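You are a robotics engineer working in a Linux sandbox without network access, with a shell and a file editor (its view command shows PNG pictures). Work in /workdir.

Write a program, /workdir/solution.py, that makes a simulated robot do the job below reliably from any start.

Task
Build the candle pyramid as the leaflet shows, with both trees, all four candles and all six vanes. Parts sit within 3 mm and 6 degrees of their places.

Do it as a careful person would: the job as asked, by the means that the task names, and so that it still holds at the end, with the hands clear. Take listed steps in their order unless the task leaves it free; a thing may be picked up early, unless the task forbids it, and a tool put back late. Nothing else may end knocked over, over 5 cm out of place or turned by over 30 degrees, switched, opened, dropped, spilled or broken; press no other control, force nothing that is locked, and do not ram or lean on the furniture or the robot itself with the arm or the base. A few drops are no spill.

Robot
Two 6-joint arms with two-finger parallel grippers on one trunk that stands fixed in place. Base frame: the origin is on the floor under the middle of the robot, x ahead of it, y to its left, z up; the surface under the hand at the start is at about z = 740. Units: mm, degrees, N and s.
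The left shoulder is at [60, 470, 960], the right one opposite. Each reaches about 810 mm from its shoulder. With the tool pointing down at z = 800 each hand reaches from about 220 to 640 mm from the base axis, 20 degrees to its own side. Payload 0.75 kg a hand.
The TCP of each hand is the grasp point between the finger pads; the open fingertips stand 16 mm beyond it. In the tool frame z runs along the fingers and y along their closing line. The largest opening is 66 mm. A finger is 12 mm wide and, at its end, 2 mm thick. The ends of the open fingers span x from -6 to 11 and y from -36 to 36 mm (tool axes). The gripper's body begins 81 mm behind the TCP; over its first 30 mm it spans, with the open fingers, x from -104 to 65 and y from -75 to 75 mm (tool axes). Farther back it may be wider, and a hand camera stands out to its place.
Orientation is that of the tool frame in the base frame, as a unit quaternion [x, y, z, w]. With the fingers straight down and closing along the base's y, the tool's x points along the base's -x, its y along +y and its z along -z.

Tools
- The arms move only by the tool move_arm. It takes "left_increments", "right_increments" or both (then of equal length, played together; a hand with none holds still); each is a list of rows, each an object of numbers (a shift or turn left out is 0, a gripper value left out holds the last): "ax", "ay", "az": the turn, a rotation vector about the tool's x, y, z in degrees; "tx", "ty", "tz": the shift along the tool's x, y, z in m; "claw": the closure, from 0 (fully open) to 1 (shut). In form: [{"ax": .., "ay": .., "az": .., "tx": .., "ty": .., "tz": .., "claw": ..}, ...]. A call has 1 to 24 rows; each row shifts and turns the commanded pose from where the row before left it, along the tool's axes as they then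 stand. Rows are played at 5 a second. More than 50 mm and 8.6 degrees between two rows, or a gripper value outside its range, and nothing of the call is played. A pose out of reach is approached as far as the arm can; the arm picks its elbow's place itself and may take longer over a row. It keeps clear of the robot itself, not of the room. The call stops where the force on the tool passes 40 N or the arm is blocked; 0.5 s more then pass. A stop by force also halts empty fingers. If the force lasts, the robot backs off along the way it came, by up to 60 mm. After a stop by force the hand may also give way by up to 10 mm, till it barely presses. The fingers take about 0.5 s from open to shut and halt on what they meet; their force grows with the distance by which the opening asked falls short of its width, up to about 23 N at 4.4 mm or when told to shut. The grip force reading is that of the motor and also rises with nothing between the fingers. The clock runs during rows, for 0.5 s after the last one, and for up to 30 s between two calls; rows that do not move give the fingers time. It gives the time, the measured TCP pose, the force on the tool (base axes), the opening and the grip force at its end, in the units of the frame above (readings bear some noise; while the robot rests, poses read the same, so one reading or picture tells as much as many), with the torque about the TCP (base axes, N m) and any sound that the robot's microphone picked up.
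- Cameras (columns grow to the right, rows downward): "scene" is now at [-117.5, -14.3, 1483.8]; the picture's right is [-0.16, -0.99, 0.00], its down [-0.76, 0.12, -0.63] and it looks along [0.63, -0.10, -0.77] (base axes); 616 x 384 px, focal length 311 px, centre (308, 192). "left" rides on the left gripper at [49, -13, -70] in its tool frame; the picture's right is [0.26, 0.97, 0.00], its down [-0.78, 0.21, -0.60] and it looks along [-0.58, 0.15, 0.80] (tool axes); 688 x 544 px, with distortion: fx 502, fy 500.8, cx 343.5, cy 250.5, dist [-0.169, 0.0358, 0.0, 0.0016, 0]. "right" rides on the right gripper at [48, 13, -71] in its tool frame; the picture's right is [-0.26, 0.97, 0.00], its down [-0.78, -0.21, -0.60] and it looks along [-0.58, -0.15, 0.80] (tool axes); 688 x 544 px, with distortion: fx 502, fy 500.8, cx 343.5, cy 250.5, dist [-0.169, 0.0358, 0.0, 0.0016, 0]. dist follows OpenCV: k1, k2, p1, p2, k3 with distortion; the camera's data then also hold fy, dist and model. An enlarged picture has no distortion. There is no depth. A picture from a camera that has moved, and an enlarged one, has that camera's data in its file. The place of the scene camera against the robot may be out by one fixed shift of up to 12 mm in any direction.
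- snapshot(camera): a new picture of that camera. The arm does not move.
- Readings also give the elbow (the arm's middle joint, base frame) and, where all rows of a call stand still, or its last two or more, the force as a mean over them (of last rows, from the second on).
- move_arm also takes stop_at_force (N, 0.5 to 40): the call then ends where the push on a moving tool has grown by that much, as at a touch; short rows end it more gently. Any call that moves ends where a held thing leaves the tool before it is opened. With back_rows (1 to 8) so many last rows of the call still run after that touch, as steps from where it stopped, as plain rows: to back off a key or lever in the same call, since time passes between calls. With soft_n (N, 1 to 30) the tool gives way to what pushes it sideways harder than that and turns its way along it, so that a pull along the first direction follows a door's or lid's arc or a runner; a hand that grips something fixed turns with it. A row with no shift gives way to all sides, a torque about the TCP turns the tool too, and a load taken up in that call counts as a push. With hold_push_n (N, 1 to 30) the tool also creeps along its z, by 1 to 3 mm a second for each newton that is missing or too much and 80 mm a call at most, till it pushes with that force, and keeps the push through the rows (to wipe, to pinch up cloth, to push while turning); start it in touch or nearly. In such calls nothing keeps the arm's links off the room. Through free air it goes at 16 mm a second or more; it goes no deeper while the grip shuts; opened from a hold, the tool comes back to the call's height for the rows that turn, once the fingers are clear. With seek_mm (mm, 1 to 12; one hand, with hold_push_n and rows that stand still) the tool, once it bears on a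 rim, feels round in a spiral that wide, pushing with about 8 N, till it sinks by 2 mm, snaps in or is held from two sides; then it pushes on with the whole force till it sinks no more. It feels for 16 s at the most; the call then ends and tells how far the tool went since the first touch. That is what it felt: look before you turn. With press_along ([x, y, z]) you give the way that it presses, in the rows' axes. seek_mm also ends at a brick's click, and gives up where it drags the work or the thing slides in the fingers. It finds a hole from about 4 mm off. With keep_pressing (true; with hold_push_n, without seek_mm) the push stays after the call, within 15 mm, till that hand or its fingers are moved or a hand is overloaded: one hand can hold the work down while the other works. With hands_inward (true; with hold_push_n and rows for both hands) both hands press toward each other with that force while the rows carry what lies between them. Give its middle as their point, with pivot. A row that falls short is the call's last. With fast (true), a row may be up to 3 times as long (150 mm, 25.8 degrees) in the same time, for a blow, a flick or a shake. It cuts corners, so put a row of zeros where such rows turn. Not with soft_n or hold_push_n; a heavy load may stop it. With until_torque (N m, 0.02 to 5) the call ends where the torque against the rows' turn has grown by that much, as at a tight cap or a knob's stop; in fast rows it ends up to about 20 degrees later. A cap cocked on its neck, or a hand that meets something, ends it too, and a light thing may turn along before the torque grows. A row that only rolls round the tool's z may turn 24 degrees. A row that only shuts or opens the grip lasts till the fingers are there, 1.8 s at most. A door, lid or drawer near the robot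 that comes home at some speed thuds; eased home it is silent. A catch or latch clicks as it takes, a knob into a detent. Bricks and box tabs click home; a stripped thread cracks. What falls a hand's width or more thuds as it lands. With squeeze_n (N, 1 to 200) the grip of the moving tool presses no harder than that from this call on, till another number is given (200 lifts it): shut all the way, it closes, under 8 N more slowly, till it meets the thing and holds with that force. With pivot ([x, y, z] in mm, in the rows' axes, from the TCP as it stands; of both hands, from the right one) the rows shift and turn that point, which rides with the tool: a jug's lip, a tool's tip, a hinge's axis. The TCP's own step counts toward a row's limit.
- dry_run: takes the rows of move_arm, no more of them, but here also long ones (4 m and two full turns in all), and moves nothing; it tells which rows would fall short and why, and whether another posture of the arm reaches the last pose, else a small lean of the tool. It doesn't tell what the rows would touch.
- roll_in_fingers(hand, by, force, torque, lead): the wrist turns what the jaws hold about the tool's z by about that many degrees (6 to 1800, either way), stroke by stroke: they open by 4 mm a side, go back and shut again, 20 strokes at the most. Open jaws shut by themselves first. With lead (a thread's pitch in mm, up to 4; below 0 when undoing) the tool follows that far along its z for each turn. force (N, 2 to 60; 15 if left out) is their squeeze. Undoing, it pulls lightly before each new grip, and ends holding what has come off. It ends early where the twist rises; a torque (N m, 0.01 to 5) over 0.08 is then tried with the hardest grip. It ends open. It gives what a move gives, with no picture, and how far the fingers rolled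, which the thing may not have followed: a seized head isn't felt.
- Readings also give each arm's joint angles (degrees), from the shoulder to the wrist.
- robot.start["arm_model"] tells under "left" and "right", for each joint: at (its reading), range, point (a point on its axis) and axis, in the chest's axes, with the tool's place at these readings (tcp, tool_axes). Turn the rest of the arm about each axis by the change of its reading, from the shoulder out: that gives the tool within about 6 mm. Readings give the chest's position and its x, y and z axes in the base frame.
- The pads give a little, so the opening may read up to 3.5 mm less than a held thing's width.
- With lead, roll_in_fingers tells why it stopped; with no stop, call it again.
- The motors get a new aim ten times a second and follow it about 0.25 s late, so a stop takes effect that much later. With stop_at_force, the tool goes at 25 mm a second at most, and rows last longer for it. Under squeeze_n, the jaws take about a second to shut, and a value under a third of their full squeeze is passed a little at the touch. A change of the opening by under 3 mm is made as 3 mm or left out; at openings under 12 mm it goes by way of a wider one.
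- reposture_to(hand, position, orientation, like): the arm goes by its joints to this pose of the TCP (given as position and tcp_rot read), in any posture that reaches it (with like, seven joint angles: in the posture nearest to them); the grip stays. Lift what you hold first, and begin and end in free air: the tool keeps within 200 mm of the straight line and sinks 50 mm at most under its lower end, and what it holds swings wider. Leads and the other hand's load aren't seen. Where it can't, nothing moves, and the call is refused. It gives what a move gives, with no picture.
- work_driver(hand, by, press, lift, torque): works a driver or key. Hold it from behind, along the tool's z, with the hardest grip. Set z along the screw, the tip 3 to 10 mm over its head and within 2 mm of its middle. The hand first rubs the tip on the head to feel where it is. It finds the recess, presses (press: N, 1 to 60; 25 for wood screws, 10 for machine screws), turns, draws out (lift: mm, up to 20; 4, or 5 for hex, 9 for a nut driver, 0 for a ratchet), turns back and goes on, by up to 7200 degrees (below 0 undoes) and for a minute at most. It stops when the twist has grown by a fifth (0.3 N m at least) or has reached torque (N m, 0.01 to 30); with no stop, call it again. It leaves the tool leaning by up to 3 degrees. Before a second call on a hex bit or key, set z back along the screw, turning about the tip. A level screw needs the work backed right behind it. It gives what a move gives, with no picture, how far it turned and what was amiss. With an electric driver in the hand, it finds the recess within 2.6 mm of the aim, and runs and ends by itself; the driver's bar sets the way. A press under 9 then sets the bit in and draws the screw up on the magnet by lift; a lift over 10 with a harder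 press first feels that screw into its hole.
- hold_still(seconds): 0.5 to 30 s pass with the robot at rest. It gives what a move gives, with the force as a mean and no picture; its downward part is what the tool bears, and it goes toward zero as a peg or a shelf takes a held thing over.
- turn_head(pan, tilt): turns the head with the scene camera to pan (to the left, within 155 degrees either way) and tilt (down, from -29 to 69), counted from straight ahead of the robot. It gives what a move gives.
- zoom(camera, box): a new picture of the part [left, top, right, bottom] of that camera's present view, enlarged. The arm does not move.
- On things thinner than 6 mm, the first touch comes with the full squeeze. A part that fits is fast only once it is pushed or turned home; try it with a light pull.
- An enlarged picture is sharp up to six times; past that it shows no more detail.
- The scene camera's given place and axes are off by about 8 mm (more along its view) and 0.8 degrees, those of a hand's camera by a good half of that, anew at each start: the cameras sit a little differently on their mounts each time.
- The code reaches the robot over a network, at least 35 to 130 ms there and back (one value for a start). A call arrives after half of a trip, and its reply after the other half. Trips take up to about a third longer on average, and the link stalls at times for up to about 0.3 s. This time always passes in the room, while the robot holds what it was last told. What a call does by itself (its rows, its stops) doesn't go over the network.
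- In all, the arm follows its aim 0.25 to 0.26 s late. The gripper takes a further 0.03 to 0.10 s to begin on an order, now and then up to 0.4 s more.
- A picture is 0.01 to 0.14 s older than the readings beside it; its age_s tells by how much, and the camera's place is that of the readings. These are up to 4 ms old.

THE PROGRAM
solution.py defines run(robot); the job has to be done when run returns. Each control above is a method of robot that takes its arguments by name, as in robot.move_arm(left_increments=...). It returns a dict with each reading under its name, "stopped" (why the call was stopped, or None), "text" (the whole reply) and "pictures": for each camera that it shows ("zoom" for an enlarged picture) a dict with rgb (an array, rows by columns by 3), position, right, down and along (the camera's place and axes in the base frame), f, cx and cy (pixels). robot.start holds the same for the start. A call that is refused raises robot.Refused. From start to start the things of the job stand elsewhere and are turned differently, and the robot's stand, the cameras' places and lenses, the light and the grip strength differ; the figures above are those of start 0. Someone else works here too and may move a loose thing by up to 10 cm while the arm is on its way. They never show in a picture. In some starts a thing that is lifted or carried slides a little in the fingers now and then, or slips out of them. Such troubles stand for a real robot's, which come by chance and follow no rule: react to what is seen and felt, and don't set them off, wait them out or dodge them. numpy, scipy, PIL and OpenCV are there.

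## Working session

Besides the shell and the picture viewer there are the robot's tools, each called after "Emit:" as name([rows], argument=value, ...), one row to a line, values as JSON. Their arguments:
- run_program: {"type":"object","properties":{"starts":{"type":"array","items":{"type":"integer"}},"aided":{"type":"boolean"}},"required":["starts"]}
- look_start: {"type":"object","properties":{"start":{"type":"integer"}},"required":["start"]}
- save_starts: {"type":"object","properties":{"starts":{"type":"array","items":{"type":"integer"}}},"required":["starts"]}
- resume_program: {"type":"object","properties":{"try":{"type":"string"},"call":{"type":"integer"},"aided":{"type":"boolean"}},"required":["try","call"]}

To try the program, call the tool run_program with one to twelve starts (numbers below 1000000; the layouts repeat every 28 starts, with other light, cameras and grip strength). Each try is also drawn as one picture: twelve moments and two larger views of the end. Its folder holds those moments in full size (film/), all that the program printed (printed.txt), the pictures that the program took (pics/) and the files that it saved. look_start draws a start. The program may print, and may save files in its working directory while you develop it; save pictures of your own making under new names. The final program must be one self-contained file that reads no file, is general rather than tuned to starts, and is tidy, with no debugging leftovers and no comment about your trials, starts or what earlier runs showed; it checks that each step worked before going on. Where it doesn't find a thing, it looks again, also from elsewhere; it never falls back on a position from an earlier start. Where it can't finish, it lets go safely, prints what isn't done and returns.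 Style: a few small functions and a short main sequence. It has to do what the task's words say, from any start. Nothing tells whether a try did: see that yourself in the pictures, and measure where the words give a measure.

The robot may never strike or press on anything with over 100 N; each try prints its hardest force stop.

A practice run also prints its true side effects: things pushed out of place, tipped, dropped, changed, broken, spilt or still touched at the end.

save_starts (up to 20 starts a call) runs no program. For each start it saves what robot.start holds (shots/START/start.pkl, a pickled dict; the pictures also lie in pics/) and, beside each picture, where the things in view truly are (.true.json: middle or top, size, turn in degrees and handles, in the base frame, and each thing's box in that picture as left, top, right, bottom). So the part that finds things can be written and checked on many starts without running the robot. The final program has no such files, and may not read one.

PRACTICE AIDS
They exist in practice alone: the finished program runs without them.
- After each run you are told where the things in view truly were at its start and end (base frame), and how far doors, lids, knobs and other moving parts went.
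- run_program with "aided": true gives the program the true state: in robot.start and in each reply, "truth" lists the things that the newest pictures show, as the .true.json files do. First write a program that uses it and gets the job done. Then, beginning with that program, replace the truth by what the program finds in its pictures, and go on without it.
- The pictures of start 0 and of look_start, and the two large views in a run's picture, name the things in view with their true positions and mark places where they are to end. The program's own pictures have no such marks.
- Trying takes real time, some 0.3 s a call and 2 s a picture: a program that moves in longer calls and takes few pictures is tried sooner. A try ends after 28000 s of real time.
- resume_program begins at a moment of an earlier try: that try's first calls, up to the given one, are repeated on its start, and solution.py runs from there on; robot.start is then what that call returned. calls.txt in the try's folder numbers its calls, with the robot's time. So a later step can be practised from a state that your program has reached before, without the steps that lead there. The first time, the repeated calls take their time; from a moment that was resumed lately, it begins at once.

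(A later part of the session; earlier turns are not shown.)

```bash
cd /workdir; cat src/l_hands.py src/m_main.py
```

```text
# ---------------------------------------------------------------- picking, passing and placing

def grasp(arm, part, grip, width):
    """Goes in from the standoff and shuts the fingers on a part; gives the part's pose in the hand."""
    goal, opening = part.pose @ grip, arm.opening
    arm.settle(goal @ shift(z=-22), (0, 0, 12), (1.6, 1.6, 3))
    arm.line(goal @ shift(z=-8), stride=5.0, free=False)
    blocked = arm.feed(goal, goal[:3, 2]) > 3
    if not blocked:
        arm.open_to(0)
    print(f"   grasp miss {arm.miss(goal).round(1)} opening {arm.opening} width {width}")  #D
    if blocked or not max(width - 5, 0.3) < arm.opening < width + 3:
        show(world_of[0], "badgrasp", [world_of[0].hand_picture(arm), zoom_on(world_of[0], part)], part)  #D
        let_go(arm, opening)
        raise Trouble(f"the fingers did not close on the {part.name} as expected")
    return inverse(grip @ shift(*(inverse(goal) @ arm.pose)[:3, 3] * [1, 0, 1]))


def take(arm, part, local):
    arm.load, arm.held_opening = part, arm.opening
    part.failed_grips.pop()
    part.parent, part.local, part.seat, part.sure, part.views = arm.stance, local, None, False, []


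def let_go(arm, opening):
    arm.load = None
    arm.open_to(opening)
    arm.line(arm.pose @ shift(z=-STANDOFF), stride=6.0, free=False)


def pick(world, part, arm, way_in, grip, width, opening):
    """Looks at a part once more from just before it, takes it and lifts it."""
    part.failed_grips.append(way_in)
    world.park(arm.other)
    pictures = part.views or [zoom_on(world, part)]
    world.travel(arm, arm.true.joints_for(part.pose @ way_in @ shift(z=-STANDOFF)))
    arm.open_to(WIDEST)
    picture, part.sure = world.hand_picture(arm), False
    before = part.pose  #D
    unknowns = [Loose(part, spread(4, 4)), Drift(arm.stance, spread(0.5, 0.08))]
    outlines = fit(pictures + [picture], [part], world.things, unknowns, (16, 8, 4, 2))
    share = agreement([outline for outline in outlines if outline.picture is picture])[0]
    show(world, "standoff_" + part.name, [picture], part)  #D
    print(f"   standoff share {share:.2f} moved {offset(part.pose, before).round(1)}")  #D
    if share < 0.27:
        raise Trouble(f"the {part.name} is no longer where it was")
    arm.open_to(opening)
    part.pose = part.pose @ way_in @ inverse(grip)
    take(arm, part, grasp(arm, part, grip, width))
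    arm.line(shift(z=world.headroom(part)) @ arm.pose, stride=4.0, free=False)
    check_grip(world, arm, close_views(world, arm, part.centre)[0])


def draw_nearer(world, part):
    """Hooks the shut fingers behind a part that no grip reaches, and slides it toward the robot."""
    cost, *plan = hook_plan(world, part)
    if cost == np.inf:
        raise Trouble(f"no hand can take the {part.name} where it lies")
    arm, hand, pull = plan
    print(f"  hook {arm.side} at {hand[:3, 3].round()} lean {angle_between(hand[:3, 2], -UP):.0f} pull {pull.round()}")  #D
    world.park(arm.other)
    arm.open_to(0)
    world.travel(arm, arm.true.joints_for(shift(z=LIFT) @ hand))
    arm.settle(shift(z=9) @ hand, FINGERTIP)
    arm.feed(hand, -UP, FINGERTIP)
    show(world, "hook", [world.hand_picture(arm), zoom_on(world, part)], part)  #D
    arm.line(shift(*pull) @ hand, stride=3.0, free=False)
    show(world, "hooked", [world.hand_picture(arm), zoom_on(world, part)], part)  #D
    arm.line(shift(z=LIFT) @ arm.pose, stride=5.0, free=False)
    part.pose, part.sure = shift(*pull / 3) @ part.pose, False


def set_aside(world, arm):
    """Lays the held part on the table, feeling for it, so that it can be taken anew."""
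    part, (cost, hand, opening) = arm.load, aside_plan(world, arm)
    if cost == np.inf:
        raise Trouble(f"there is no room to lay the {part.name} down")
    world.park(arm.other)
    world.travel(arm, arm.true.joints_for(shift(z=LIFT) @ hand))
    arm.feed(hand, -UP, beyond=3.0)
    part.ride_on(None)
    part.setbacks = 0
    let_go(arm, opening)


def hand_over(world, giver, joints, grip, width):
    """Passes the held part to the other hand."""
    part, taker = giver.load, giver.other
    part.failed_grips.append(grip)
    world.park(taker)
    world.travel(giver, joints)
    taker.open_to(WIDEST)
    world.travel(taker, taker.true.joints_for(part.pose @ grip @ shift(z=-STANDOFF - 20)))
    pictures = [world.hand_picture(giver), zoom_on(world, part), world.hand_picture(taker)]
    check_grip(world, giver, pictures)
    unknowns = [Loose(part, in_fingers(giver, 1)), Drift(taker.stance, spread(1.5, 0.2)), Loose(pictures[1].camera, spread(0.01, 0.08))]
    outlines = fit(pictures, [part], world.things, unknowns, (12, 6, 3, 2))
    show(world, "meeting_" + part.name, pictures, part)  #D
    print(f"   meeting share {agreement(outlines)[0]:.2f} drift {taker.stance.drift.round(1)}")  #D
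    taker.open_to(min(width + 14, WIDEST))
    take(taker, part, grasp(taker, part, grip, width))
    let_go(giver, min(giver.opening + 14, WIDEST))
    check_grip(world, taker, close_views(world, taker, part.centre)[0])


def lower(arm, seat, attempt, height):
    """Lowers the held part from a height over its seat, a little to one side on later attempts; gives how far short it stays."""
    way, foot = -seat.pose[:3, 2], arm.load.local[:3, 3]
    aside = turn("z", 137.5 * attempt) @ shift(0.45 * np.sqrt(max(attempt - 1, 0))) @ turn("z", -137.5 * attempt)
    goal = seat.pose @ aside @ inverse(arm.load.local)
    arm.settle(shift(*-way * height) @ goal, foot, (0.8, 0.8, 1.5), free=height > STEPS[arm.load.name][2])
    return arm.feed(goal, way, foot, 5.0, 8)


def insert(world, arm, seat):
    """Sets the held part into its seat under the eye of the other hand, aiming anew till it is seen to be in."""
    part, depth = arm.load, STEPS[arm.load.name][2]
    for attempt in range(7):
        if has_entered(part, seat):
            height = rise(part, seat) + 3
        else:
            height, goal = depth + 3, seat.pose @ inverse(part.local)
            if attempt:
                arm.line(shift(z=depth + HOVER - 6 - rise(part, seat)) @ arm.pose, stride=5.0, free=False)
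            if attempt % 3 == 0:
                watch(world, arm, part.position - HOVER / 2 * UP, [goal, goal @ shift(z=-STANDOFF)])
            aim(world, arm, seat)
        short = lower(arm, seat, attempt, height)
        print(f"   attempt {attempt} short {short:.1f}")  #D
        aim(world, arm, seat)
        print(f"   before release off seat {offset(part.pose, seat.pose).round(1)} misfit {misfit(part, seat):.2f}")  #D
        if (short < 3 and misfit(part, seat) < 1.2) or (attempt > 1 and in_slot(part, seat)):
            return
    raise Trouble(f"the {part.name} does not go into its place")


def press_home(world, part, seat):
    """Presses a vane down into its slot with shut fingertips; gives the arm that did it."""
    cost, arm, hand = press_plan(world, part)
    if cost == np.inf:
        raise Trouble(f"no hand can press the {part.name} home")
    print(f"  press {arm.side} cost {cost:.1f} lean {angle_between(hand[:3, 2], -UP):.0f} rise {rise(part, seat):.1f}")  #D
    world.park(arm.other)
    arm.open_to(0)
    world.travel(arm, arm.true.joints_for(shift(z=LIFT) @ hand))
    arm.settle(shift(z=7) @ hand, FINGERTIP)
    arm.feed(shift(z=-rise(part, seat)) @ hand, -UP, FINGERTIP, 6.0, 6)
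    show(world, "press", [world.hand_picture(arm), zoom_on(world, part)], part)  #D
    arm.line(shift(z=LIFT + 15) @ hand, stride=5.0, free=False)
    return turn_to(world, part.centre, 220, left_out=part) or arm


def confirm(world, arm, part, seat):
    """Checks by a hand's camera that a part sits in its seat, and presses it home if it sticks."""
    part.parent, part.local = seat.parent, seat.local
    share = measure_seated(world, arm, part, seat)
    for _ in range(3):
        if share > 0.5 and sticks(part, seat):
            share = measure_seated(world, press_home(world, part, seat), part, seat)
    if share < 0.5 or not sits(part, seat):
        part.ride_on(None)
        part.seat, part.sure = None, False
        raise Trouble(f"the {part.name} does not seem to sit in its place")


def place(world, arm, seat, spin, opening):
    part = arm.load
    part.local = part.local @ inverse(spin)
    world.park(arm.other)
    world.travel(arm, arm.true.joints_for(seat.pose @ shift(z=STEPS[part.name][2] + HOVER) @ inverse(part.local)))
    try:
        insert(world, arm, seat)
    except Trouble:
        if not in_slot(part, seat):
            raise
    part.ride_on(None)
    let_go(arm, opening)
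    arm.open_to(WIDEST)
    confirm(world, arm, part, seat)


# ---------------------------------------------------------------- the job

def free_seats(world, name):
    carrier, places, _ = STEPS[name]
    seats = [Frame(place, world.one(carrier)) for place in places]
    if name == "hub":
        seats[0].local = seats[0].local @ turn("z", heading(world.one("base").pose[:, 0]) - heading(seats[0].pose[:, 0]))
    taken = [part.seat.local[:3, 3] for part in world.all(name) if part.seat is not None]
    return [seat for seat in seats if all(np.linalg.norm(seat.local[:3, 3] - other) > 5 for other in taken)]


def review(world, name):
    """Makes sure of the loose parts of a kind, searching for one if none is known; notes those that sit in a seat."""
    if not make_sure(world, name):
        take_stock(world)
        if not make_sure(world, name):
            hunt(world, name)
    for part in world.loose(name):
        for seat in free_seats(world, name):
            if np.linalg.norm(part.centre - carry(seat.pose, part.middle)) < 18 and sits(part, seat):
                break


def fetch(world, name):
    """Picks up a part of a kind, first of all one that lies where the pyramid grows, or else draws one nearer."""
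    loose, seats = world.loose(name), free_seats(world, name)
    in_the_way = [part for part in loose if any(np.linalg.norm(part.position - seat.position) < 25 for seat in seats)]
    close_by = [part for part in loose if np.linalg.norm(part.centre - world.one("base").centre) < 240]
    for parts in filter(None, (in_the_way, close_by, loose)):
        cost, part, *plan = pick_plan(world, parts, seats)
        if cost < 12 or (cost < np.inf and parts is in_the_way):
            break
    print(f"  pick {name} cost {cost:.1f} {plan[0].side} at {plan[2][:3, 3].round()} lean {angle_between((part.pose @ plan[1])[:3, 2], -UP):.0f} width {plan[3]} open {plan[4]:.0f} skew {angle_between(plan[1][:3, 1], plan[2][:3, 1]):.0f}")  #D
    if cost < np.inf:
        pick(world, part, *plan)
    else:
        draw_nearer(world, part)


def deliver(world, arm):
    """Gets the held part into a free seat, passing it between the hands where its grip does not suit."""
    name = arm.load.name
    seats = free_seats(world, name)
    for passes in (1, 0, None):
        direct = place_plan(world, arm, seats)
        if direct[0] < PASSING or passes is None:
            break
        cost, *plan = pass_plan(world, arm, next(itertools.islice(onward_costs(world, arm.load, seats), passes, None)), direct[0])
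        print(f"  pass cost {cost:.1f} direct {direct[0]:.1f}", plan and (plan[1][:3, 3].round(), arm.true.tool(plan[0])[:3, 3].round()))  #D
        if cost == np.inf:
            break
        hand_over(world, arm, *plan)
        arm = arm.other
    print(f"  place cost {direct[0]:.1f} {arm.side} open {direct[3]:.0f}")  #D
    if direct[0] == np.inf:
        raise Trouble(f"the {name} cannot be set in as it is held")
    place(world, arm, *direct[1:])


def advance(world, name):
    """Takes the next step toward seating one more part of a kind."""
    if not world.holders():
        review(world, name)
        if world.loose(name):
            fetch(world, name)
    for arm in world.holders():
        deliver(world, arm)


def recover(world):
    """Gets the hands clear after a setback, makes sure of what they hold or lays it down, and looks the table over."""
    for arm in world.arms:
        if arm.has_lost_load():
            world.forget(arm.load)
            arm.load = None
        world.back_off(arm)
    for arm in world.holders():
        world.park(arm.other)
        arm.load.setbacks += 1
        if arm.load.setbacks > 2:
            set_aside(world, arm)
        else:
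            world.park(arm)
            watch(world, arm, arm.load.centre)
            check_grip(world, arm, close_views(world, arm, arm.load.centre)[0])
    take_stock(world)


def complete(world, name):
    """Fills all seats for a kind of part, as long as there is progress."""
    tries, shaken = 0, False
    while free_seats(world, name):
        missing, tries = len(free_seats(world, name)), tries + 1
        print(name, "try", tries, "call", callno(world), "cpu", round(_tm.process_time()))  #D
        if tries > 14:
            raise Trouble(f"a {name} could not be set in")
        try:
            if shaken:
                recover(world)
            shaken = False
            advance(world, name)
        except SETBACKS as trouble:
            print("Setback:", trouble)
            _tb.print_exc(file=_sys.stdout) if not isinstance(trouble, Trouble) else 0  #D
            shaken = True
        if len(free_seats(world, name)) < missing:
            tries = 0
            dump_state(world, name + str(COUNTS[name] - missing + 1))  #D


def prepare(world):
    """Finds the fixtures and calibrates the arms and cameras against them."""
    for _ in range(3):
        world.things = []
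        try:
            survey = world.survey()
            find_fixtures(world, survey)
            share = calibrate(world, survey)
            print("calibrated", share)  #D
            if share > 0.6:
                return
        except SETBACKS as trouble:
            print("Setback:", trouble)
    raise Trouble("the base and the boards could not be made out")


def look_again(world, part):
    """Takes a second, close look at a seated part that is in doubt."""
    try:
        confirm(world, turn_to(world, part.centre, 220, left_out=part) or world.arms[0], part, part.seat)
    except SETBACKS as trouble:
        print("Setback:", trouble)


def build(world):
    for _ in range(3):
        for name in STEPS:
            if free_seats(world, name):
                take_stock(world)
                complete(world, name)
        for part in inspect(world):
            look_again(world, part)
        if not world.loose(*STEPS):
            return
    raise Trouble("some parts do not stay in their places")


def withdraw(world):
    """Lays down what is still held and takes the hands out of the way."""
    for arm in world.arms:
        try:
            world.back_off(arm)
            if arm.load is not None and not arm.has_lost_load():
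                set_aside(world, arm)
            world.park(arm)
        except SETBACKS as trouble:
            print("Setback:", trouble)


def run(robot):
    world = World(robot)
    try:
        prepare(world)
        dump_state(world, "calibrated")  #D
        build(world)
        print("The pyramid is built.")
    except SETBACKS as trouble:
        seated = [part.name for part in world.things if part.seat is not None]
        print(f"Not finished: {trouble}. Still to be set in:",
              ", ".join(f"{count - seated.count(name)} x {name}" for name, count in COUNTS.items() if seated.count(name) < count))
    withdraw(world)
```

```bash
cd /workdir; cat dev/b.sh dev/v.sh dev/lg.py dev/t_seq.py dev/cfg.txt dev/rec.py; grep -n "STATE\|Setback" runs/034_start99/out.txt | head -60
```

```text
#!/bin/bash
# b.sh RUNGLOB : only the notable lines
for d in /workdir/runs/$1*; do echo "== $(basename $d)"; awk '/ try /{t=$1" "$3"@"$5} /Setback|Not fin|hook|fixture|gone|Error|built/{print t": "$0} /attempt [1-9]/{print t": "$0} /pick .* cost (inf|[1-9][0-9]\.)/{print t": "$0} /in hand share 0.[0-5]/{print t": "$0} /standoff share 0.[0-5]/{print t": "$0} /release share 0.[0-6]/{print t": "$0} /inspect .* share 0.[0-5]/{print t": "$0}' $d/out.txt | sed -e 's/  */ /g' -e 's/\[ /[/g' | cut -c1-130 | head -${2:-25}; done
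#!/bin/bash
# v.sh RUNGLOB FROMPATTERN [N] : condensed log
grep -v "^      feed" /workdir/runs/$1*/out.txt | sed -n "/$2/,\$p" | grep -v "inspect .* share 0.[6-9]" | sed -e 's/  */ /g' -e 's/\[ /[/g' -e 's/ \]/]/g' | head -${3:-60} | cut -c1-150
import pickle,sys,glob,re
L=pickle.load(open(glob.glob(f'/workdir/runs/{sys.argv[1]}*/log.pkl')[0],'rb'))
for k in range(int(sys.argv[2]),int(sys.argv[3])):
    r=L[k]
    if r['call'] in('snapshot','zoom'): continue
    side='right' if 'right_increments' in r['args'] else 'left'
    rows=r['args'].get(side+'_increments',[])
    print(k,r['time'],side,len(rows),r[side+'_position'],r[side+'_joint angles'],r[side+'_contact_force'],'|',r['text'].split('time:')[0][:200].replace('\n',' '))
import os, glob
def run(robot):
    cfg=eval(open('/workdir/dev/cfg.txt').read())
    w=restore_state(robot,glob.glob(f"/workdir/runs/{cfg['state'][0]}*/state_{cfg['state'][1]}.pkl")[0])
    for t in w.things: t.__dict__.setdefault('failed_grips',[]); t.__dict__.setdefault('setbacks',0)
    for a in w.arms: assert np.abs(a.nominal.read(robot.start)-a.stance.joints).max()<.6,'STATE MISMATCH'
    try:
        for name in STEPS:
            if free_seats(w,name): take_stock(w); complete(w,name)
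            if name==cfg.get('until'): return
        print(inspect(w))
    finally: dump_state(w,'last')
dict(until='none',state=('029','beam1'))
# ---- dev recorder
import pickle as _pk, time as _tm, traceback as _tb
np.set_printoptions(precision=2,suppress=True,linewidth=220)
class Rec:
    def __init__(s,robot):
        s._r=robot; s.start=robot.start; s.Refused=robot.Refused; s.log=[s._strip('start',{},robot.start)]; s.tag=None
    def _strip(s,name,k,r):
        d={a:b for a,b in r.items() if a!='pictures'}
        d['call']=name; d['args']=k; d['tag']=getattr(s,'tag',None) if 'tag' in s.__dict__ else None; return d
    def __getattr__(s,name):
        def f(**k):
            if len(s.log)>2000 or len(s.log)%20==0 and open('out.txt').read().count('Setback')>9: raise KeyError('dev stop')
            r=getattr(s._r,name)(**k); s.log.append(s._strip(name,k,r)); return r
        return f
    def save(s): _pk.dump(s.log,open('log.pkl','wb'))
def recorded(fn):
    def run(robot):
        r=Rec(robot); t=_tm.process_time()
        so=_sys.stdout; _sys.stdout=f=open('out.txt','w',buffering=1)
        try: fn(r)
        except Exception: _tb.print_exc(file=f)
        finally:
            _sys.stdout=so; f.close(); r.save(); L=open('out.txt').read().splitlines()
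            print('\n'.join([l[:110] for l in L if l.startswith('Setback')][:6]+[l[:150] for l in L[-1:]])); print('calls',len(r.log),'cpu',round(_tm.process_time()-t),'MB',__import__('resource').getrusage(0).ru_maxrss//1000)
    return run
import sys as _sys, types as _ty, os as _os
_m=_ty.ModuleType('sol'); _sys.modules['sol']=_m
for _k,_v in list(globals().items()):
    if isinstance(_v,type) and _v.__module__==Rec.__module__ and _k!='Rec': _v.__module__='sol'; setattr(_m,_k,_v)
class _P(_pk.Pickler):
    def persistent_id(s,o):
        if isinstance(o,Rec): return ('robot',)
        if isinstance(o,np.ndarray) and o.ndim==3 and o.size>300000: return ('rgb',cv2.imencode('.png',np.clip(o+.5,0,255).astype(np.uint8),[cv2.IMWRITE_PNG_COMPRESSION,1])[1].tobytes())
        if isinstance(o,list):
            for k,v in SHAPES.items():
                if o is v: return ('shape',k)
class _U(_pk.Unpickler):
    robot=None
    def persistent_load(s,p): return s.robot if p[0]=='robot' else SHAPES[p[1]] if p[0]=='shape' else cv2.imdecode(np.frombuffer(p[1],np.uint8),1).astype(np.float32)
world_of=[None]
def callno(w): world_of[0]=w; return len(w.robot.log)-1+getattr(w,'call0',0)
def dump_state(w,name):
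    _P(open(f'state_{name}.pkl','wb')).dump((callno(w),w)); print('STATE',name,'call',callno(w))
def restore_state(robot,path):
    u=_U(open(path,'rb')); u.robot=robot; c,w=u.load(); w.call0=c; return w
def show(w,tag,pictures,focus=None):
    import os; os.makedirs('ov',exist_ok=True); ims=[]; t0=_tm.process_time()
    for p in pictures:
        im=np.clip(p.rgb*1.3,0,255).astype(np.uint8); eye=p.camera.position; bodies=w.things+p.grippers
        for b in bodies:
            if not in_view(p,b) or b.name in('leaflet','link','palm') or (focus is not None and np.linalg.norm(b.centre-focus.centre)>b.radius+focus.radius+20): continue
            X=carry(b.pose,np.vstack([s.edges(carry(inverse(b.pose),eye),5/p.scale(b.centre)) for s in b.solids])[:,:3]); X=X[(X-eye)@p.camera.pose[:3,2]>20]; X=X[p.shows(p.project(X))]
            if not len(X): continue
            X=X[cast([o for o in bodies if in_view(p,o)],eye,unit(X-eye))[0]>np.linalg.norm(X-eye,axis=1)-2]; q=np.rint(p.project(X)).astype(int)
            for a,c in ((0,0),(0,1),(1,0),(1,1)): im[q[:,1]+a,q[:,0]+c]=(0,255,255) if b is focus else (255,0,255)
        ims.append(cv2.resize(im,None,fx=480/im.shape[0],fy=480/im.shape[0],interpolation=cv2.INTER_AREA))
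    _P(open(f"ov/{callno(w):04d}_{tag}.pkl",'wb')).dump((w,pictures,focus))
    cv2.imwrite(f"ov/{callno(w):04d}_{tag}.jpg",np.hstack([cv2.resize(i,(i.shape[1],480)) for i in ims])[...,::-1],[cv2.IMWRITE_JPEG_QUALITY,88])
7:STATE calibrated call 74
51:STATE turntable1 call 132
81:STATE tree1 call 191
108:STATE tree2 call 232
139:STATE post1 call 285
169:STATE post2 call 329
198:STATE candle1 call 381
229:STATE candle2 call 423
260:STATE candle3 call 467
299:STATE candle4 call 533
340:STATE beam1 call 610
384:STATE shaft1 call 677
415:STATE hub1 call 732
437:Setback: the pyramid is not where it was
469:STATE vane1 call 831
479:Setback: the vane is no longer where it was
526:STATE vane2 call 943
571:STATE vane3 call 1009
648:STATE vane4 call 1118
663:Setback: no vane is in sight
678:Setback: no vane is in sight
693:Setback: no vane is in sight
707:Setback: the vane is no longer where it was
715:Setback: the vane is no longer where it was
724:Setback: the vane is no longer where it was
738:Setback: the fingers did not close on the vane as expected
744:Setback: the vane is no longer where it was
788:    if len(s.log)>2000 or len(s.log)%20==0 and open('out.txt').read().count('Setback')>9: raise KeyError('dev stop')
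```

```bash
cd /workdir; awk '/STATE hub1/{f=1} f' runs/034_start99/out.txt | grep -v "feed" | head -90
```

```text
STATE hub1 call 732
vane try 1 call 743 cpu 223
   identify vane share 0.91 merit 1274/1022 at [380.8 390.5 759.2] tilt 76
   identify vane share 0.92 merit 1308/1019 at [303.7 312.1 752.6] tilt 50
   identify vane share 0.93 merit 1002/908 at [507.4 278.2 768.3] tilt 2
   identify vane share 0.88 merit 890/806 at [591.6 496.6 748. ] tilt 31
   identify vane share 0.85 merit 1173/892 at [469.3 576.2 752.4] tilt 76
   identify vane share 0.82 merit 932/642 at [293. 559. 750.] tilt 76
  pick vane cost 0.4 left at [22.  0. 16.] lean 13 width 11.8 open 28 skew 0
   standoff share 1.00 moved [ 0.1  0.1  0.  -0.   0.  -0.1]
   grasp miss [-0.7  0.4  0.3 -0.1  0.2  0.1] opening 10.9 width 11.8
   in hand share 0.73 moved [-0.8  0.2 -0.1  1.5 -0.9 -0. ] opening 11.0
  place cost 0.2 left open 28
   in hand share 0.55 moved [-6.8 -0.3  3.8  0.  30.2  1.1] opening 12.6
   spin hub share 0.02 by -2
   spin hub share 0.02 by -2
Setback: the pyramid is not where it was
vane try 2 call 789 cpu 263
   in hand share 0.63 moved [ 11.   -0.7   9.7   0.3 -66.9  -1.8] opening 11.7
   fixture tray [0, 0, 0, 0] moved [0. 0. 0. 0. 0. 0.]
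   stock vane area -4349 share 0.00 at [381. 391. 759.]
   gone vane -4349 0.00 at [381. 391. 759.]
   stock vane area -2995 share 0.01 at [304. 312. 753.]
   gone vane -2995 0.01 at [304. 312. 753.]
   stock vane area -2481 share 0.00 at [592. 497. 748.]
   gone vane -2481 0.00 at [592. 497. 748.]
   found vane area 3353 at [479. 392. 762.] tilt 133
   found vane area 1728 at [621. 497. 755.] tilt 154
   found vane area 1388 at [321. 337. 764.] tilt 80
  place cost 0.6 left open 29
   in hand share 0.74 moved [-4.   1.5  0.3  0.2  2.3 -0.6] opening 10.9
   aim all 0.82 share 0.86 carrier 0.74 in hand [-4.6  1.  -0.5  0.3  2.2 -0.5] seat [-0.8  2.2 -0.5  0.8  0.1  6.5] drift [-0.5 -0.1 -0.6  0.  -0.  -0. ]
   attempt 0 short -1.3
   in hand share 0.89 moved [-0.1 -0.   0.4  0.  -0.   0.1] opening 10.9
   aim all 0.81 share 0.88 carrier 0.76 in hand [-0.1 -0.1  0.  -0.2  0.  -0.1] seat [ 0.5  0.6 -0.9 -0.6  0.6  1. ] drift [-0.5 -0.3 -0.7  0.  -0.  -0. ]
   before release off seat [ 0.1 -1.  -0.6  0.5 -0.6 -1. ] misfit 0.44
   after release share 0.93 off seat [ 0.2 -0.3  0.1 -2.3  2.  -0.2]
STATE vane1 call 831
vane try 1 call 831 cpu 292
   identify vane share 0.76 merit 842/659 at [505.4 391.6 750.9] tilt 74
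   identify vane share 0.89 merit 1167/1139 at [621.9 496.2 754.2] tilt 151
   identify vane share 0.87 merit 1635/1574 at [621.8 495.9 754.1] tilt 151
   identify vane share 0.85 merit 1955/1883 at [621.8 496.3 754.3] tilt 151
   identify vane share 0.67 merit 426/377 at [325.3 342.5 752.2] tilt 77
   identify vane share 0.77 merit 882/694 at [325.7 343.1 751. ] tilt 77
  pick vane cost 3.4 left at [ 22. -14.   7.] lean 15 width 13.2 open 29 skew 0
   standoff share 0.00 moved [-0.   0.  -0.   0.1 -0.  -0. ]
Setback: the vane is no longer where it was
vane try 2 call 857 cpu 329
   fixture tray [0, 0, 0, 0] moved [0. 0. 0. 0. 0. 0.]
   gone vane -2754 0.01 at [469. 576. 752.]
   stock vane area -356 share 0.12 at [293. 559. 750.]
   gone vane -356 0.12 at [293. 559. 750.]
   identify vane share 0.83 merit 1036/1017 at [628.9 493.6 741.6] tilt 26
   identify vane share 0.85 merit 1625/1571 at [622.  495.2 756.1] tilt 155
   identify vane share 0.84 merit 2001/1909 at [621.5 495.3 754.8] tilt 151
  pick vane cost 6.5 left at [22. -0. -9.] lean 29 width 11.8 open 28 skew 0
   standoff share 0.92 moved [-0.  -0.  -0.1  0.1  0.2 -0.1]
   grasp miss [-1.3 -2.2 -0.3 -0.3  0.1  0. ] opening 10.9 width 11.8
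   in hand share 0.78 moved [-1.1  0.   2.3  1.  -1.2 -0.5] opening 10.9
  pass cost 5.6 direct inf (array([ 1., -0., 22.]), array([ 360., -160.,  940.]))
   in hand share 0.84 moved [ 1.1 -0.5 -0.1 -0.7  0.1  1. ] opening 10.9
   meeting share 0.89 drift [ 0.5 -0.3  0.  -0.  -0.  -0. ]
   grasp miss [-0.5  0.2 -0.  -0.1 -0.2  0.1] opening 10.9 width 11.8
   in hand share 0.76 moved [-1.6 -0.1  0.3  0.3  0.   0.6] opening 10.9
  place cost 1.0 right open 28
   in hand share 0.57 moved [ 0.6 -0.1 -1.4  0.1 -0.8  0.5] opening 10.9
   aim all 0.84 share 0.72 carrier 0.80 in hand [ 0.5  0.1 -1.   0.1  0.1 -0.1] seat [ 1.1  0.1  0.4 -0.1 -0.   0. ] drift [ 0.1  0.3 -0.4 -0.  -0.  -0. ]
   attempt 0 short -0.7
   in hand share 0.73 moved [ 0.3 -0.  -0.4  0.1 -0.2  0.2] opening 10.9
   aim all 0.77 share 0.76 carrier 0.71 in hand [ 0.3 -0.1  0.2 -0.1  0.   0.1] seat [ 0.2  0.7 -0.7  1.2 -1.1  0.5] drift [ 0.1  0.3  0.1  0.  -0.  -0. ]
   before release off seat [ 0.1  0.8  0.1 -0.5  0.9 -0.3] misfit 0.31
   after release share 0.87 off seat [ 0.1  0.1  0.9  1.4 -0.2 -1.1]
STATE vane2 call 943
vane try 1 call 943 cpu 385
  pick vane cost 6.5 left at [ 87. -11.   1.] lean 48 width 2.7 open 11 skew 0
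   surprise 9.4 travel 74
   standoff share 0.85 moved [ 0.   0.1 -0.1  0.2  0.2  0.2]
   grasp miss [0.1 0.8 0.6 0.1 0.3 0.5] opening 1.9 width 2.7
   in hand share 0.83 moved [-0.1  0.   0.4 -0.7  0.8 -0.4] opening 1.9
  pass cost 5.0 direct 19.8 (array([21.,  0., 16.]), array([ 360., -160.,  870.]))
   in hand share 0.87 moved [ 1.   0.1 -0.5  0.8 -0.1  0.3] opening 1.9
   meeting share 0.92 drift [-0.8  0.1  0.   0.   0.  -0. ]
   grasp miss [-0.9 -0.4  0.7  0.1 -0.2  0.1] opening 10.9 width 11.8
   in hand share 0.83 moved [-1.3 -0.   0.7  0.4  0.  -0.9] opening 10.9
  place cost 0.4 right open 28
   surprise 16.7 travel 94
   in hand share 0.70 moved [ 0.5  1.1  1.2 -1.  -0.4  1.4] opening 10.9
   spin hub share 0.59 by 0
   spin hub share 0.59 by 0
```

```bash
cd /workdir/dev; python lg.py 034_start99 766 790 | cut -c1-170; ls ../runs/034_start99/ov | sed -n '/^07[6-9]/p' | grep jpg; awk '/STATE hub1/{f=1} f' ../runs/034_start99/out.txt | sed -n 8,22p; python ovs.py 034_start99 077 078 ; cat ovs.py
```

```text
766 1231.6 left 1 [300.2, 630.9, 910.7] [-26.0, 23.1, 0.0, 99.8, -11.6, 101.8, -53.7] [9.9, 4.7, -4.2] | 
768 1241.2 left 16 [471.0, 280.9, 833.1] [28.3, 23.7, 0.0, 104.1, -12.5, 41.3, 33.9] [3.6, -1.7, 2.2] | 
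769 1242.0 left 1 [470.9, 281.0, 832.9] [28.3, 23.7, 0.0, 104.2, -12.5, 41.3, 33.9] [3.5, -2.3, 2.9] | 
771 1243.7 left 1 [470.6, 280.6, 832.1] [28.3, 23.7, 0.0, 104.4, -12.5, 40.9, 33.8] [4.7, -1.6, 1.3] | 
772 1245.5 left 6 [477.5, 278.3, 812.0] [28.0, 26.9, 0.0, 103.7, -12.8, 37.8, 34.1] [-9.4, 4.4, 3.2] | 
773 1246.7 left 3 [477.3, 279.3, 808.0] [27.9, 27.4, 0.0, 103.7, -12.5, 37.7, 33.7] [-5.2, 2.1, 4.4] | 
774 1248.2 left 5 [480.9, 278.4, 795.7] [27.9, 29.4, 0.0, 103.1, -13.3, 36.1, 34.5] [-5.7, 3.3, 3.7] | 
775 1249.4 left 3 [481.2, 277.7, 793.1] [27.9, 29.8, 0.0, 103.1, -13.3, 35.6, 34.6] [1.8, -0.6, 4.3] | 
776 1250.6 left 3 [480.1, 278.9, 789.2] [27.8, 30.3, 0.0, 103.1, -13.2, 35.6, 34.4] [-8.4, 5.0, 3.9] | 
777 1251.8 left 3 [482.9, 277.4, 788.2] [27.7, 30.5, 0.0, 103.0, -13.2, 34.7, 34.4] [-7.9, 3.3, 3.6] | 
778 1252.9 left 3 [482.7, 278.0, 786.9] [27.7, 30.7, 0.0, 103.0, -13.5, 34.8, 34.5] [-4.1, 2.7, 2.6] | 
779 1253.9 left 1 [482.5, 278.0, 786.8] [27.8, 30.7, 0.0, 102.9, -13.7, 34.9, 34.7] [-6.5, 4.1, 3.5] | 
780 1256.7 left 11 [480.4, 279.7, 816.0] [27.8, 27.0, 0.0, 102.3, -12.5, 40.0, 33.5] [1.6, -1.3, -14.0] | 
783 1263.0 left 24 [392.9, 50.6, 1028.3] [48.1, 29.7, 0.0, 54.4, 9.3, 85.5, -83.8] [-10.5, 10.9, -9.4] | 
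784 1265.0 left 7 [396.8, 45.7, 966.4] [48.0, 36.8, 0.0, 53.6, 9.6, 85.8, -84.3] [-10.4, 9.9, 0.0] | 
785 1269.7 right 20 [451.3, -78.7, 1019.6] [24.7, 45.2, 0.0, 77.9, 105.4, 95.5, 13.2] [-12.4, -7.1, 4.2] | 
786 1270.5 right 1 [451.4, -78.7, 1019.7] [24.7, 45.2, 0.0, 77.9, 105.4, 95.4, 13.2] [-12.9, -6.0, 4.1] | 
0763_locate_vane.jpg
0767_locate_vane.jpg
0770_standoff_vane.jpg
0782_grip_vane.jpg
0789_grip_vane.jpg
0795_grip_vane.jpg
   identify vane share 0.82 merit 932/642 at [293. 559. 750.] tilt 76
  pick vane cost 0.4 left at [22.  0. 16.] lean 13 width 11.8 open 28 skew 0
   standoff share 1.00 moved [ 0.1  0.1  0.  -0.   0.  -0.1]
      feed settle miss [-0.3  1.  -3.3  0.2  0.2 -0. ]
      feed settle miss [ 0.1  0.   0.6  0.1 -0.2  0. ]
      feed aim 5.6 miss [ 0.7  1.  -5.9  0.   0.2 -0. ] F [ 1.8 -0.6  4.3]
      feed aim 3.1 miss [ 1.8 -0.2 -2.  -0.1 -0.3 -0. ] F [-8.4  5.   3.9]
      feed aim 0.6 miss [-1.1  1.  -1.1  0.3  0.3 -0. ] F [-7.9  3.3  3.6]
      feed aim -0.0 miss [-0.8  0.4  0.2  0.   0.2  0.1] F [-4.1  2.7  2.6]
   grasp miss [-0.7  0.4  0.3 -0.1  0.2  0.1] opening 10.9 width 11.8
   in hand share 0.73 moved [-0.8  0.2 -0.1  1.5 -0.9 -0. ] opening 11.0
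  place cost 0.2 left open 28
   in hand share 0.55 moved [-6.8 -0.3  3.8  0.  30.2  1.1] opening 12.6
   spin hub share 0.02 by -2
   spin hub share 0.02 by -2
3 (1467, 722)
"ovs.py RUNGLOB PATTERN... : sheet of overlay jpgs"
import sys,glob,numpy as np
from PIL import Image,ImageDraw
fs=[f for p in sys.argv[2:] for f in sorted(glob.glob(f'/workdir/runs/{sys.argv[1]}*/ov/{p}*.jpg'))]
ims=[Image.open(f) for f in fs]; k=1 if len(ims)<3 else .75
ims=[i.resize((int(i.width*k),int(i.height*k)),Image.LANCZOS) for i in ims]
x=y=0; pos=[]
for i in ims:
    if x and x+i.width>2100: x=0;y+=i.height+2
    pos.append((x,y)); x+=i.width+4
M=Image.new('RGB',(max(p[0]+i.width for p,i in zip(pos,ims)),y+ims[0].height))
for p,i,f in zip(pos,ims,fs): ImageDraw.Draw(i).text((3,3),f.split('/')[-1],fill=(255,255,0)); M.paste(i,p)
M.save('/workdir/pics/a.png'); print(len(fs),M.size)
```

View /workdir/pics/a.png

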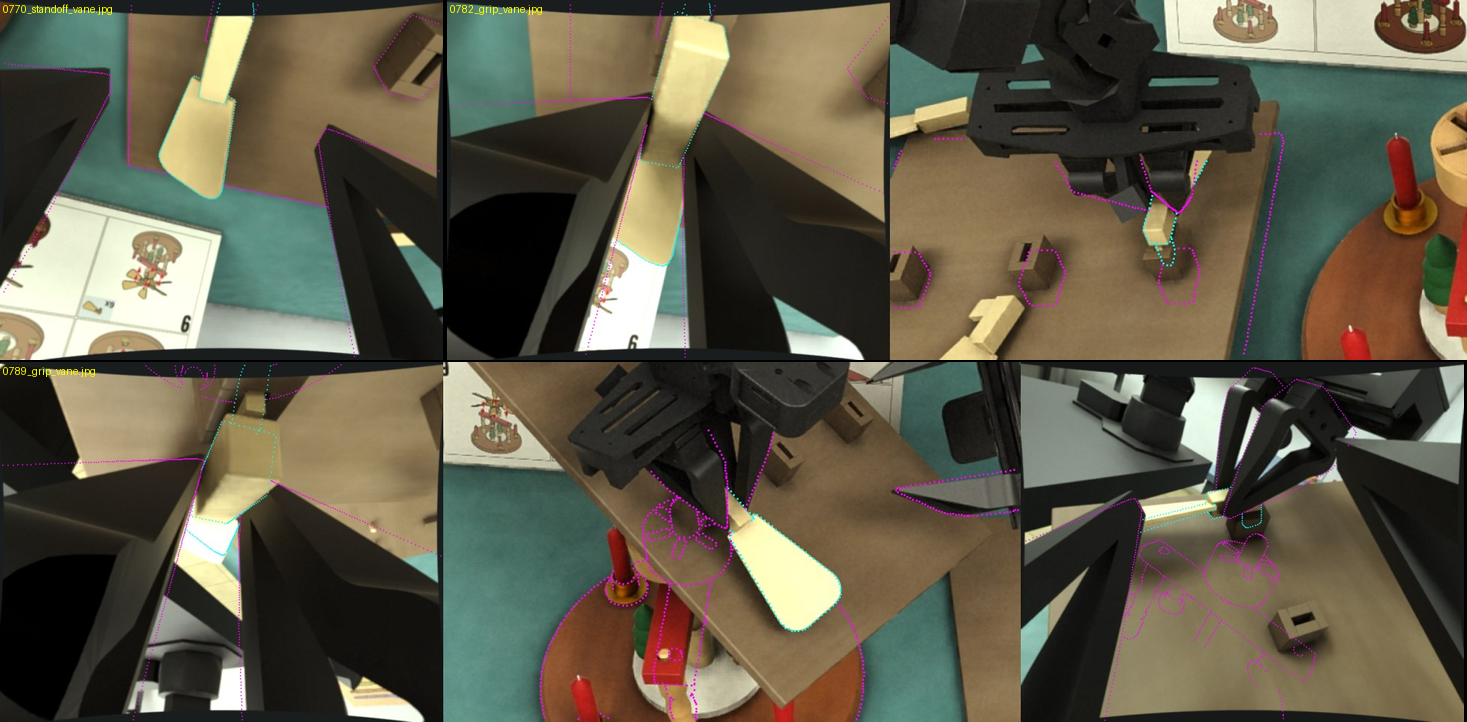

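```bash
cd /workdir/dev; ./v.sh 034_start99 "STATE vane4" 75; cat of.py; ls ../runs/034_start99/ov | awk -F_ '$1>1118' | grep jpg | tr '\n' ' '
```

```text
STATE vane4 call 1118
vane try 1 call 1118 cpu 458
 fixture tray [0, 0, 0, 0] moved [0. 0. 0. 0. 0. 0.]
 found vane area 1152 at [294. 561. 756.] tilt 82
 identify vane share 0.66 merit 324/287 at [296.3 557.9 749.] tilt 76
 identify vane share 0.46 merit 448/382 at [295.4 559.8 750.8] tilt 78
 identify vane share 0.13 merit 328/278 at [183. 480.5 747.2] tilt 93
 found vane area 1791 at [293. 559. 756.] tilt 82
 identify vane share 0.59 merit 234/202 at [296.5 555.8 749.1] tilt 76
 identify vane share 0.45 merit 370/287 at [295. 559.3 750.3] tilt 76
 identify vane share 0.16 merit 309/220 at [182. 483.8 746.9] tilt 89
 found vane area 1477 at [318. 537. 774.] tilt 47
 identify vane share 0.40 merit 283/204 at [282.2 522.9 802.8] tilt 104
 identify vane share 0.42 merit 144/118 at [295.3 559.4 752.] tilt 84
 identify vane share 0.07 merit 646/619 at [161.1 556.8 741.4] tilt 84
Setback: no vane is in sight
vane try 2 call 1233 cpu 624
 fixture tray [0, 0, 0, 0] moved [0. 0. 0. 0. 0. 0.]
 fixture tray [0, 0, 0, 0] moved [0. 0. 0. 0. 0. 0.]
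 found vane area 1212 at [295. 561. 756.] tilt 82
 identify vane share 0.65 merit 324/248 at [296.7 557.6 748.8] tilt 76
 identify vane share 0.49 merit 457/313 at [295.4 560. 751.3] tilt 79
 identify vane share 0.10 merit 230/215 at [183.5 479.7 747.5] tilt 96
 found vane area 1840 at [294. 560. 756.] tilt 82
 identify vane share 0.61 merit 265/232 at [295.7 556.9 750.6] tilt 77
 identify vane share 0.51 merit 460/320 at [294.9 559.3 750.5] tilt 76
 identify vane share 0.13 merit 465/378 at [164.7 466.2 740.6] tilt 97
 found vane area 1446 at [317. 538. 774.] tilt 45
 identify vane share 0.63 merit 365/303 at [294.5 559.2 751.2] tilt 76
 identify vane share 0.16 merit 309/247 at [207.7 474.2 749.8] tilt 12
Setback: no vane is in sight
vane try 3 call 1354 cpu 803
 fixture tray [0, 0, 0, 0] moved [0. 0. 0. 0. 0. 0.]
 fixture tray [0, 0, 0, 0] moved [0. 0. 0. 0. 0. 0.]
 found vane area 1172 at [295. 561. 756.] tilt 82
 identify vane share 0.69 merit 392/293 at [295.9 558.5 750.] tilt 77
 identify vane share 0.52 merit 531/341 at [295.4 559.9 750.7] tilt 78
 identify vane share 0.13 merit 284/210 at [180.7 480.3 747.2] tilt 86
 found vane area 1697 at [294. 559. 756.] tilt 85
 identify vane share 0.61 merit 241/208 at [296.3 556.7 749.6] tilt 77
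 identify vane share 0.47 merit 381/275 at [295.4 558.8 751.4] tilt 79
 identify vane share 0.11 merit 521/463 at [157.2 470. 734.8] tilt 94
 found vane area 1484 at [302. 539. 762.] tilt 69
 identify vane share 0.61 merit 326/122 at [294.9 558.3 750.8] tilt 76
 identify vane share 0.12 merit 100/76 at [210.8 538.7 767.8] tilt 31
Setback: no vane is in sight
vane try 4 call 1475 cpu 970
 fixture tray [0, 0, 0, 0] moved [0. 0. 0. 0. 0. 0.]
 fixture tray [0, 0, 0, 0] moved [0. 0. 0. 0. 0. 0.]
 found vane area 1251 at [294. 561. 756.] tilt 82
 identify vane share 0.65 merit 306/251 at [296.6 558. 748.5] tilt 76
 identify vane share 0.48 merit 451/328 at [295.6 559.8 750.7] tilt 77
 identify vane share 0.12 merit 366/270 at [180.2 479.9 747.4] tilt 93
 found vane area 1800 at [294. 555. 756.] tilt 80
 identify vane share 0.59 merit 210/190 at [310.8 558.2 752.5] tilt 104
 identify vane share 0.47 merit 389/298 at [295.3 558.8 751.4] tilt 79
 identify vane share 0.46 merit 585/484 at [295.3 558.8 751.5] tilt 79
 pick vane cost 7.0 left at [8. -12. 7.] lean 38 width 13.2 open 29 skew 0
 standoff share 0.10 moved [-0.1 -0. -0. 0. -0.1 0.1]
Setback: the vane is no longer where it was
vane try 5 call 1577 cpu 1128
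 fixture tray [0, 0, 0, 0] moved [0. 0. 0. 0. 0. 0.]
 identify vane share 0.70 merit 510/412 at [295.3 559. 750.] tilt 76
 identify vane share 0.48 merit 221/116 at [295.3 559. 750.1] tilt 76
 identify vane share 0.47 merit 465/422 at [295.2 559.4 751.2] tilt 79
 pick vane cost 8.8 left at [16. -14. 7.] lean 13 width 13.2 open 29 skew 0
 standoff share 0.23 moved [0.1 -0.1 0.2 0.3 -0.1 -0.2]
Setback: the vane is no longer where it was
vane try 6 call 1602 cpu 1183
 surprise 9.0 travel 68
 fixture tray [0, 0, 0, 0] moved [0. 0. 0. 0. 0. 0.]
 identify vane share 0.69 merit 472/419 at [295.5 558.6 749.9] tilt 76
 identify vane share 0.46 merit 184/129 at [295.5 558.6 749.9] tilt 76
 identify vane share 0.46 merit 440/333 at [295.5 559.5 751.2] tilt 78
 pick vane cost 9.2 left at [8. -12. 7.] lean 39 width 13.2 open 29 skew 0
"offline: current source + saved situations"
import glob,sys,os,time,pickle,json
from PIL import Image
exec(compile(''.join(open(f).read() for f in sorted(glob.glob('/workdir/src/*.py')))+open('/workdir/dev/rec.py').read(),'/tmp/src_all.py','exec'),globals())
open('/tmp/src_all.py','w').write(''.join(open(f).read() for f in sorted(glob.glob('/workdir/src/*.py')))+open('/workdir/dev/rec.py').read())
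_show=show
def show(*a,**k): pass
def sit(pat):
    return _U(open(sorted(glob.glob('/workdir/runs/'+pat+'*.pkl'))[0],'rb')).load()
def truth(s): return [t for t in (lambda j: j if isinstance(j,list) else j['things'])(json.load(open(f'/workdir/shots/{s%28}/pics/000_scene.true.json')))]
def draw(pic,outlines,scale=1,crop=None,gain=1.3):
    im=np.clip(pic.rgb*gain,0,255).astype(np.uint8)
    if scale!=1: im=cv2.resize(im,None,fx=scale,fy=scale,interpolation=cv2.INTER_CUBIC)
    allp=[]
    for o in outlines:
        if o.picture is not pic: continue
        px=o.pixels(); allp.append(px); lim=np.hypot(1.1,0.3*pic.scale(o.body.centre))
        for p,mm,ww,h in zip(px,o.misses(),o.weight,o.hidden):
            c=(0,255,0) if ww>0 and abs(mm)<lim else (255,255,0) if h else (255,0,255) if ww==0 else (0,160,255)
            q=np.rint((p+0.5)*scale-0.5).astype(int)
            if 0<=q[0]<im.shape[1]-1 and 0<=q[1]<im.shape[0]-1: im[q[1]:q[1]+2,q[0]:q[0]+2]=c
    if crop and allp:
        P=np.vstack(allp)*scale; a=np.maximum(P.min(0)-crop,0).astype(int); b=(P.max(0)+crop).astype(int); im=im[a[1]:b[1],a[0]:b[0]]
    return im
def sheet(ims,out='/workdir/pics/a.png',width=1900,maxh=1200):
    x=y=h=0; pos=[]
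    for im in ims:
        if x+im.shape[1]>width and x: x=0;y+=h;h=0
        pos.append((x,y)); x+=im.shape[1]+2; h=max(h,im.shape[0]+2)
    W=max(p[0]+i.shape[1] for p,i in zip(pos,ims)); M=Image.new('RGB',(W,y+h))
    for p,i in zip(pos,ims): M.paste(Image.fromarray(i),p)
    if M.height>maxh: M=M.resize((int(M.width*maxh/M.height),maxh),Image.LANCZOS)
    M.save(out)
1129_stock.jpg 1167_locate_vane.jpg 1170_locate_vane.jpg 1173_locate_vane.jpg 1200_locate_vane.jpg 1203_locate_vane.jpg 1206_locate_vane.jpg 1213_locate_vane.jpg 1216_locate_vane.jpg 1220_locate_vane.jpg 1244_stock.jpg 1254_stock.jpg 1292_locate_vane.jpg 1295_locate_vane.jpg 1298_locate_vane.jpg 1325_locate_vane.jpg 1328_locate_vane.jpg 1331_locate_vane.jpg 1338_locate_vane.jpg 1341_locate_vane.jpg 1365_stock.jpg 1375_stock.jpg 1413_locate_vane.jpg 1416_locate_vane.jpg 1419_locate_vane.jpg 1446_locate_vane.jpg 1449_locate_vane.jpg 1452_locate_vane.jpg 1459_locate_vane.jpg 1462_locate_vane.jpg 1486_stock.jpg 1496_stock.jpg 1534_locate_vane.jpg 1537_locate_vane.jpg 1540_locate_vane.jpg 1567_locate_vane.jpg 1570_locate_vane.jpg 1573_locate_vane.jpg 1577_standoff_vane.jpg 1588_stock.jpg 1592_locate_vane.jpg 1595_locate_vane.jpg 1598_locate_vane.jpg 1602_standoff_vane.jpg 1613_stock.jpg 1617_locate_vane.jpg 1620_locate_vane.jpg 1623_locate_vane.jpg 1627_standoff_vane.jpg 1638_stock.jpg 1642_locate_vane.jpg 1645_locate_vane.jpg 1648_locate_vane.jpg 1651_standoff_vane.jpg 1660_badgrasp.jpg 1673_stock.jpg 1677_locate_vane.jpg 1680_standoff_vane.jpg 1691_stock.jpg 1695_locate_vane.jpg 1698_standoff_vane.jpg 
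```

```bash
cd /workdir/dev; python ovs.py 034_start99 1129 1173 1577
```

```text
3 (1907, 1084)
```

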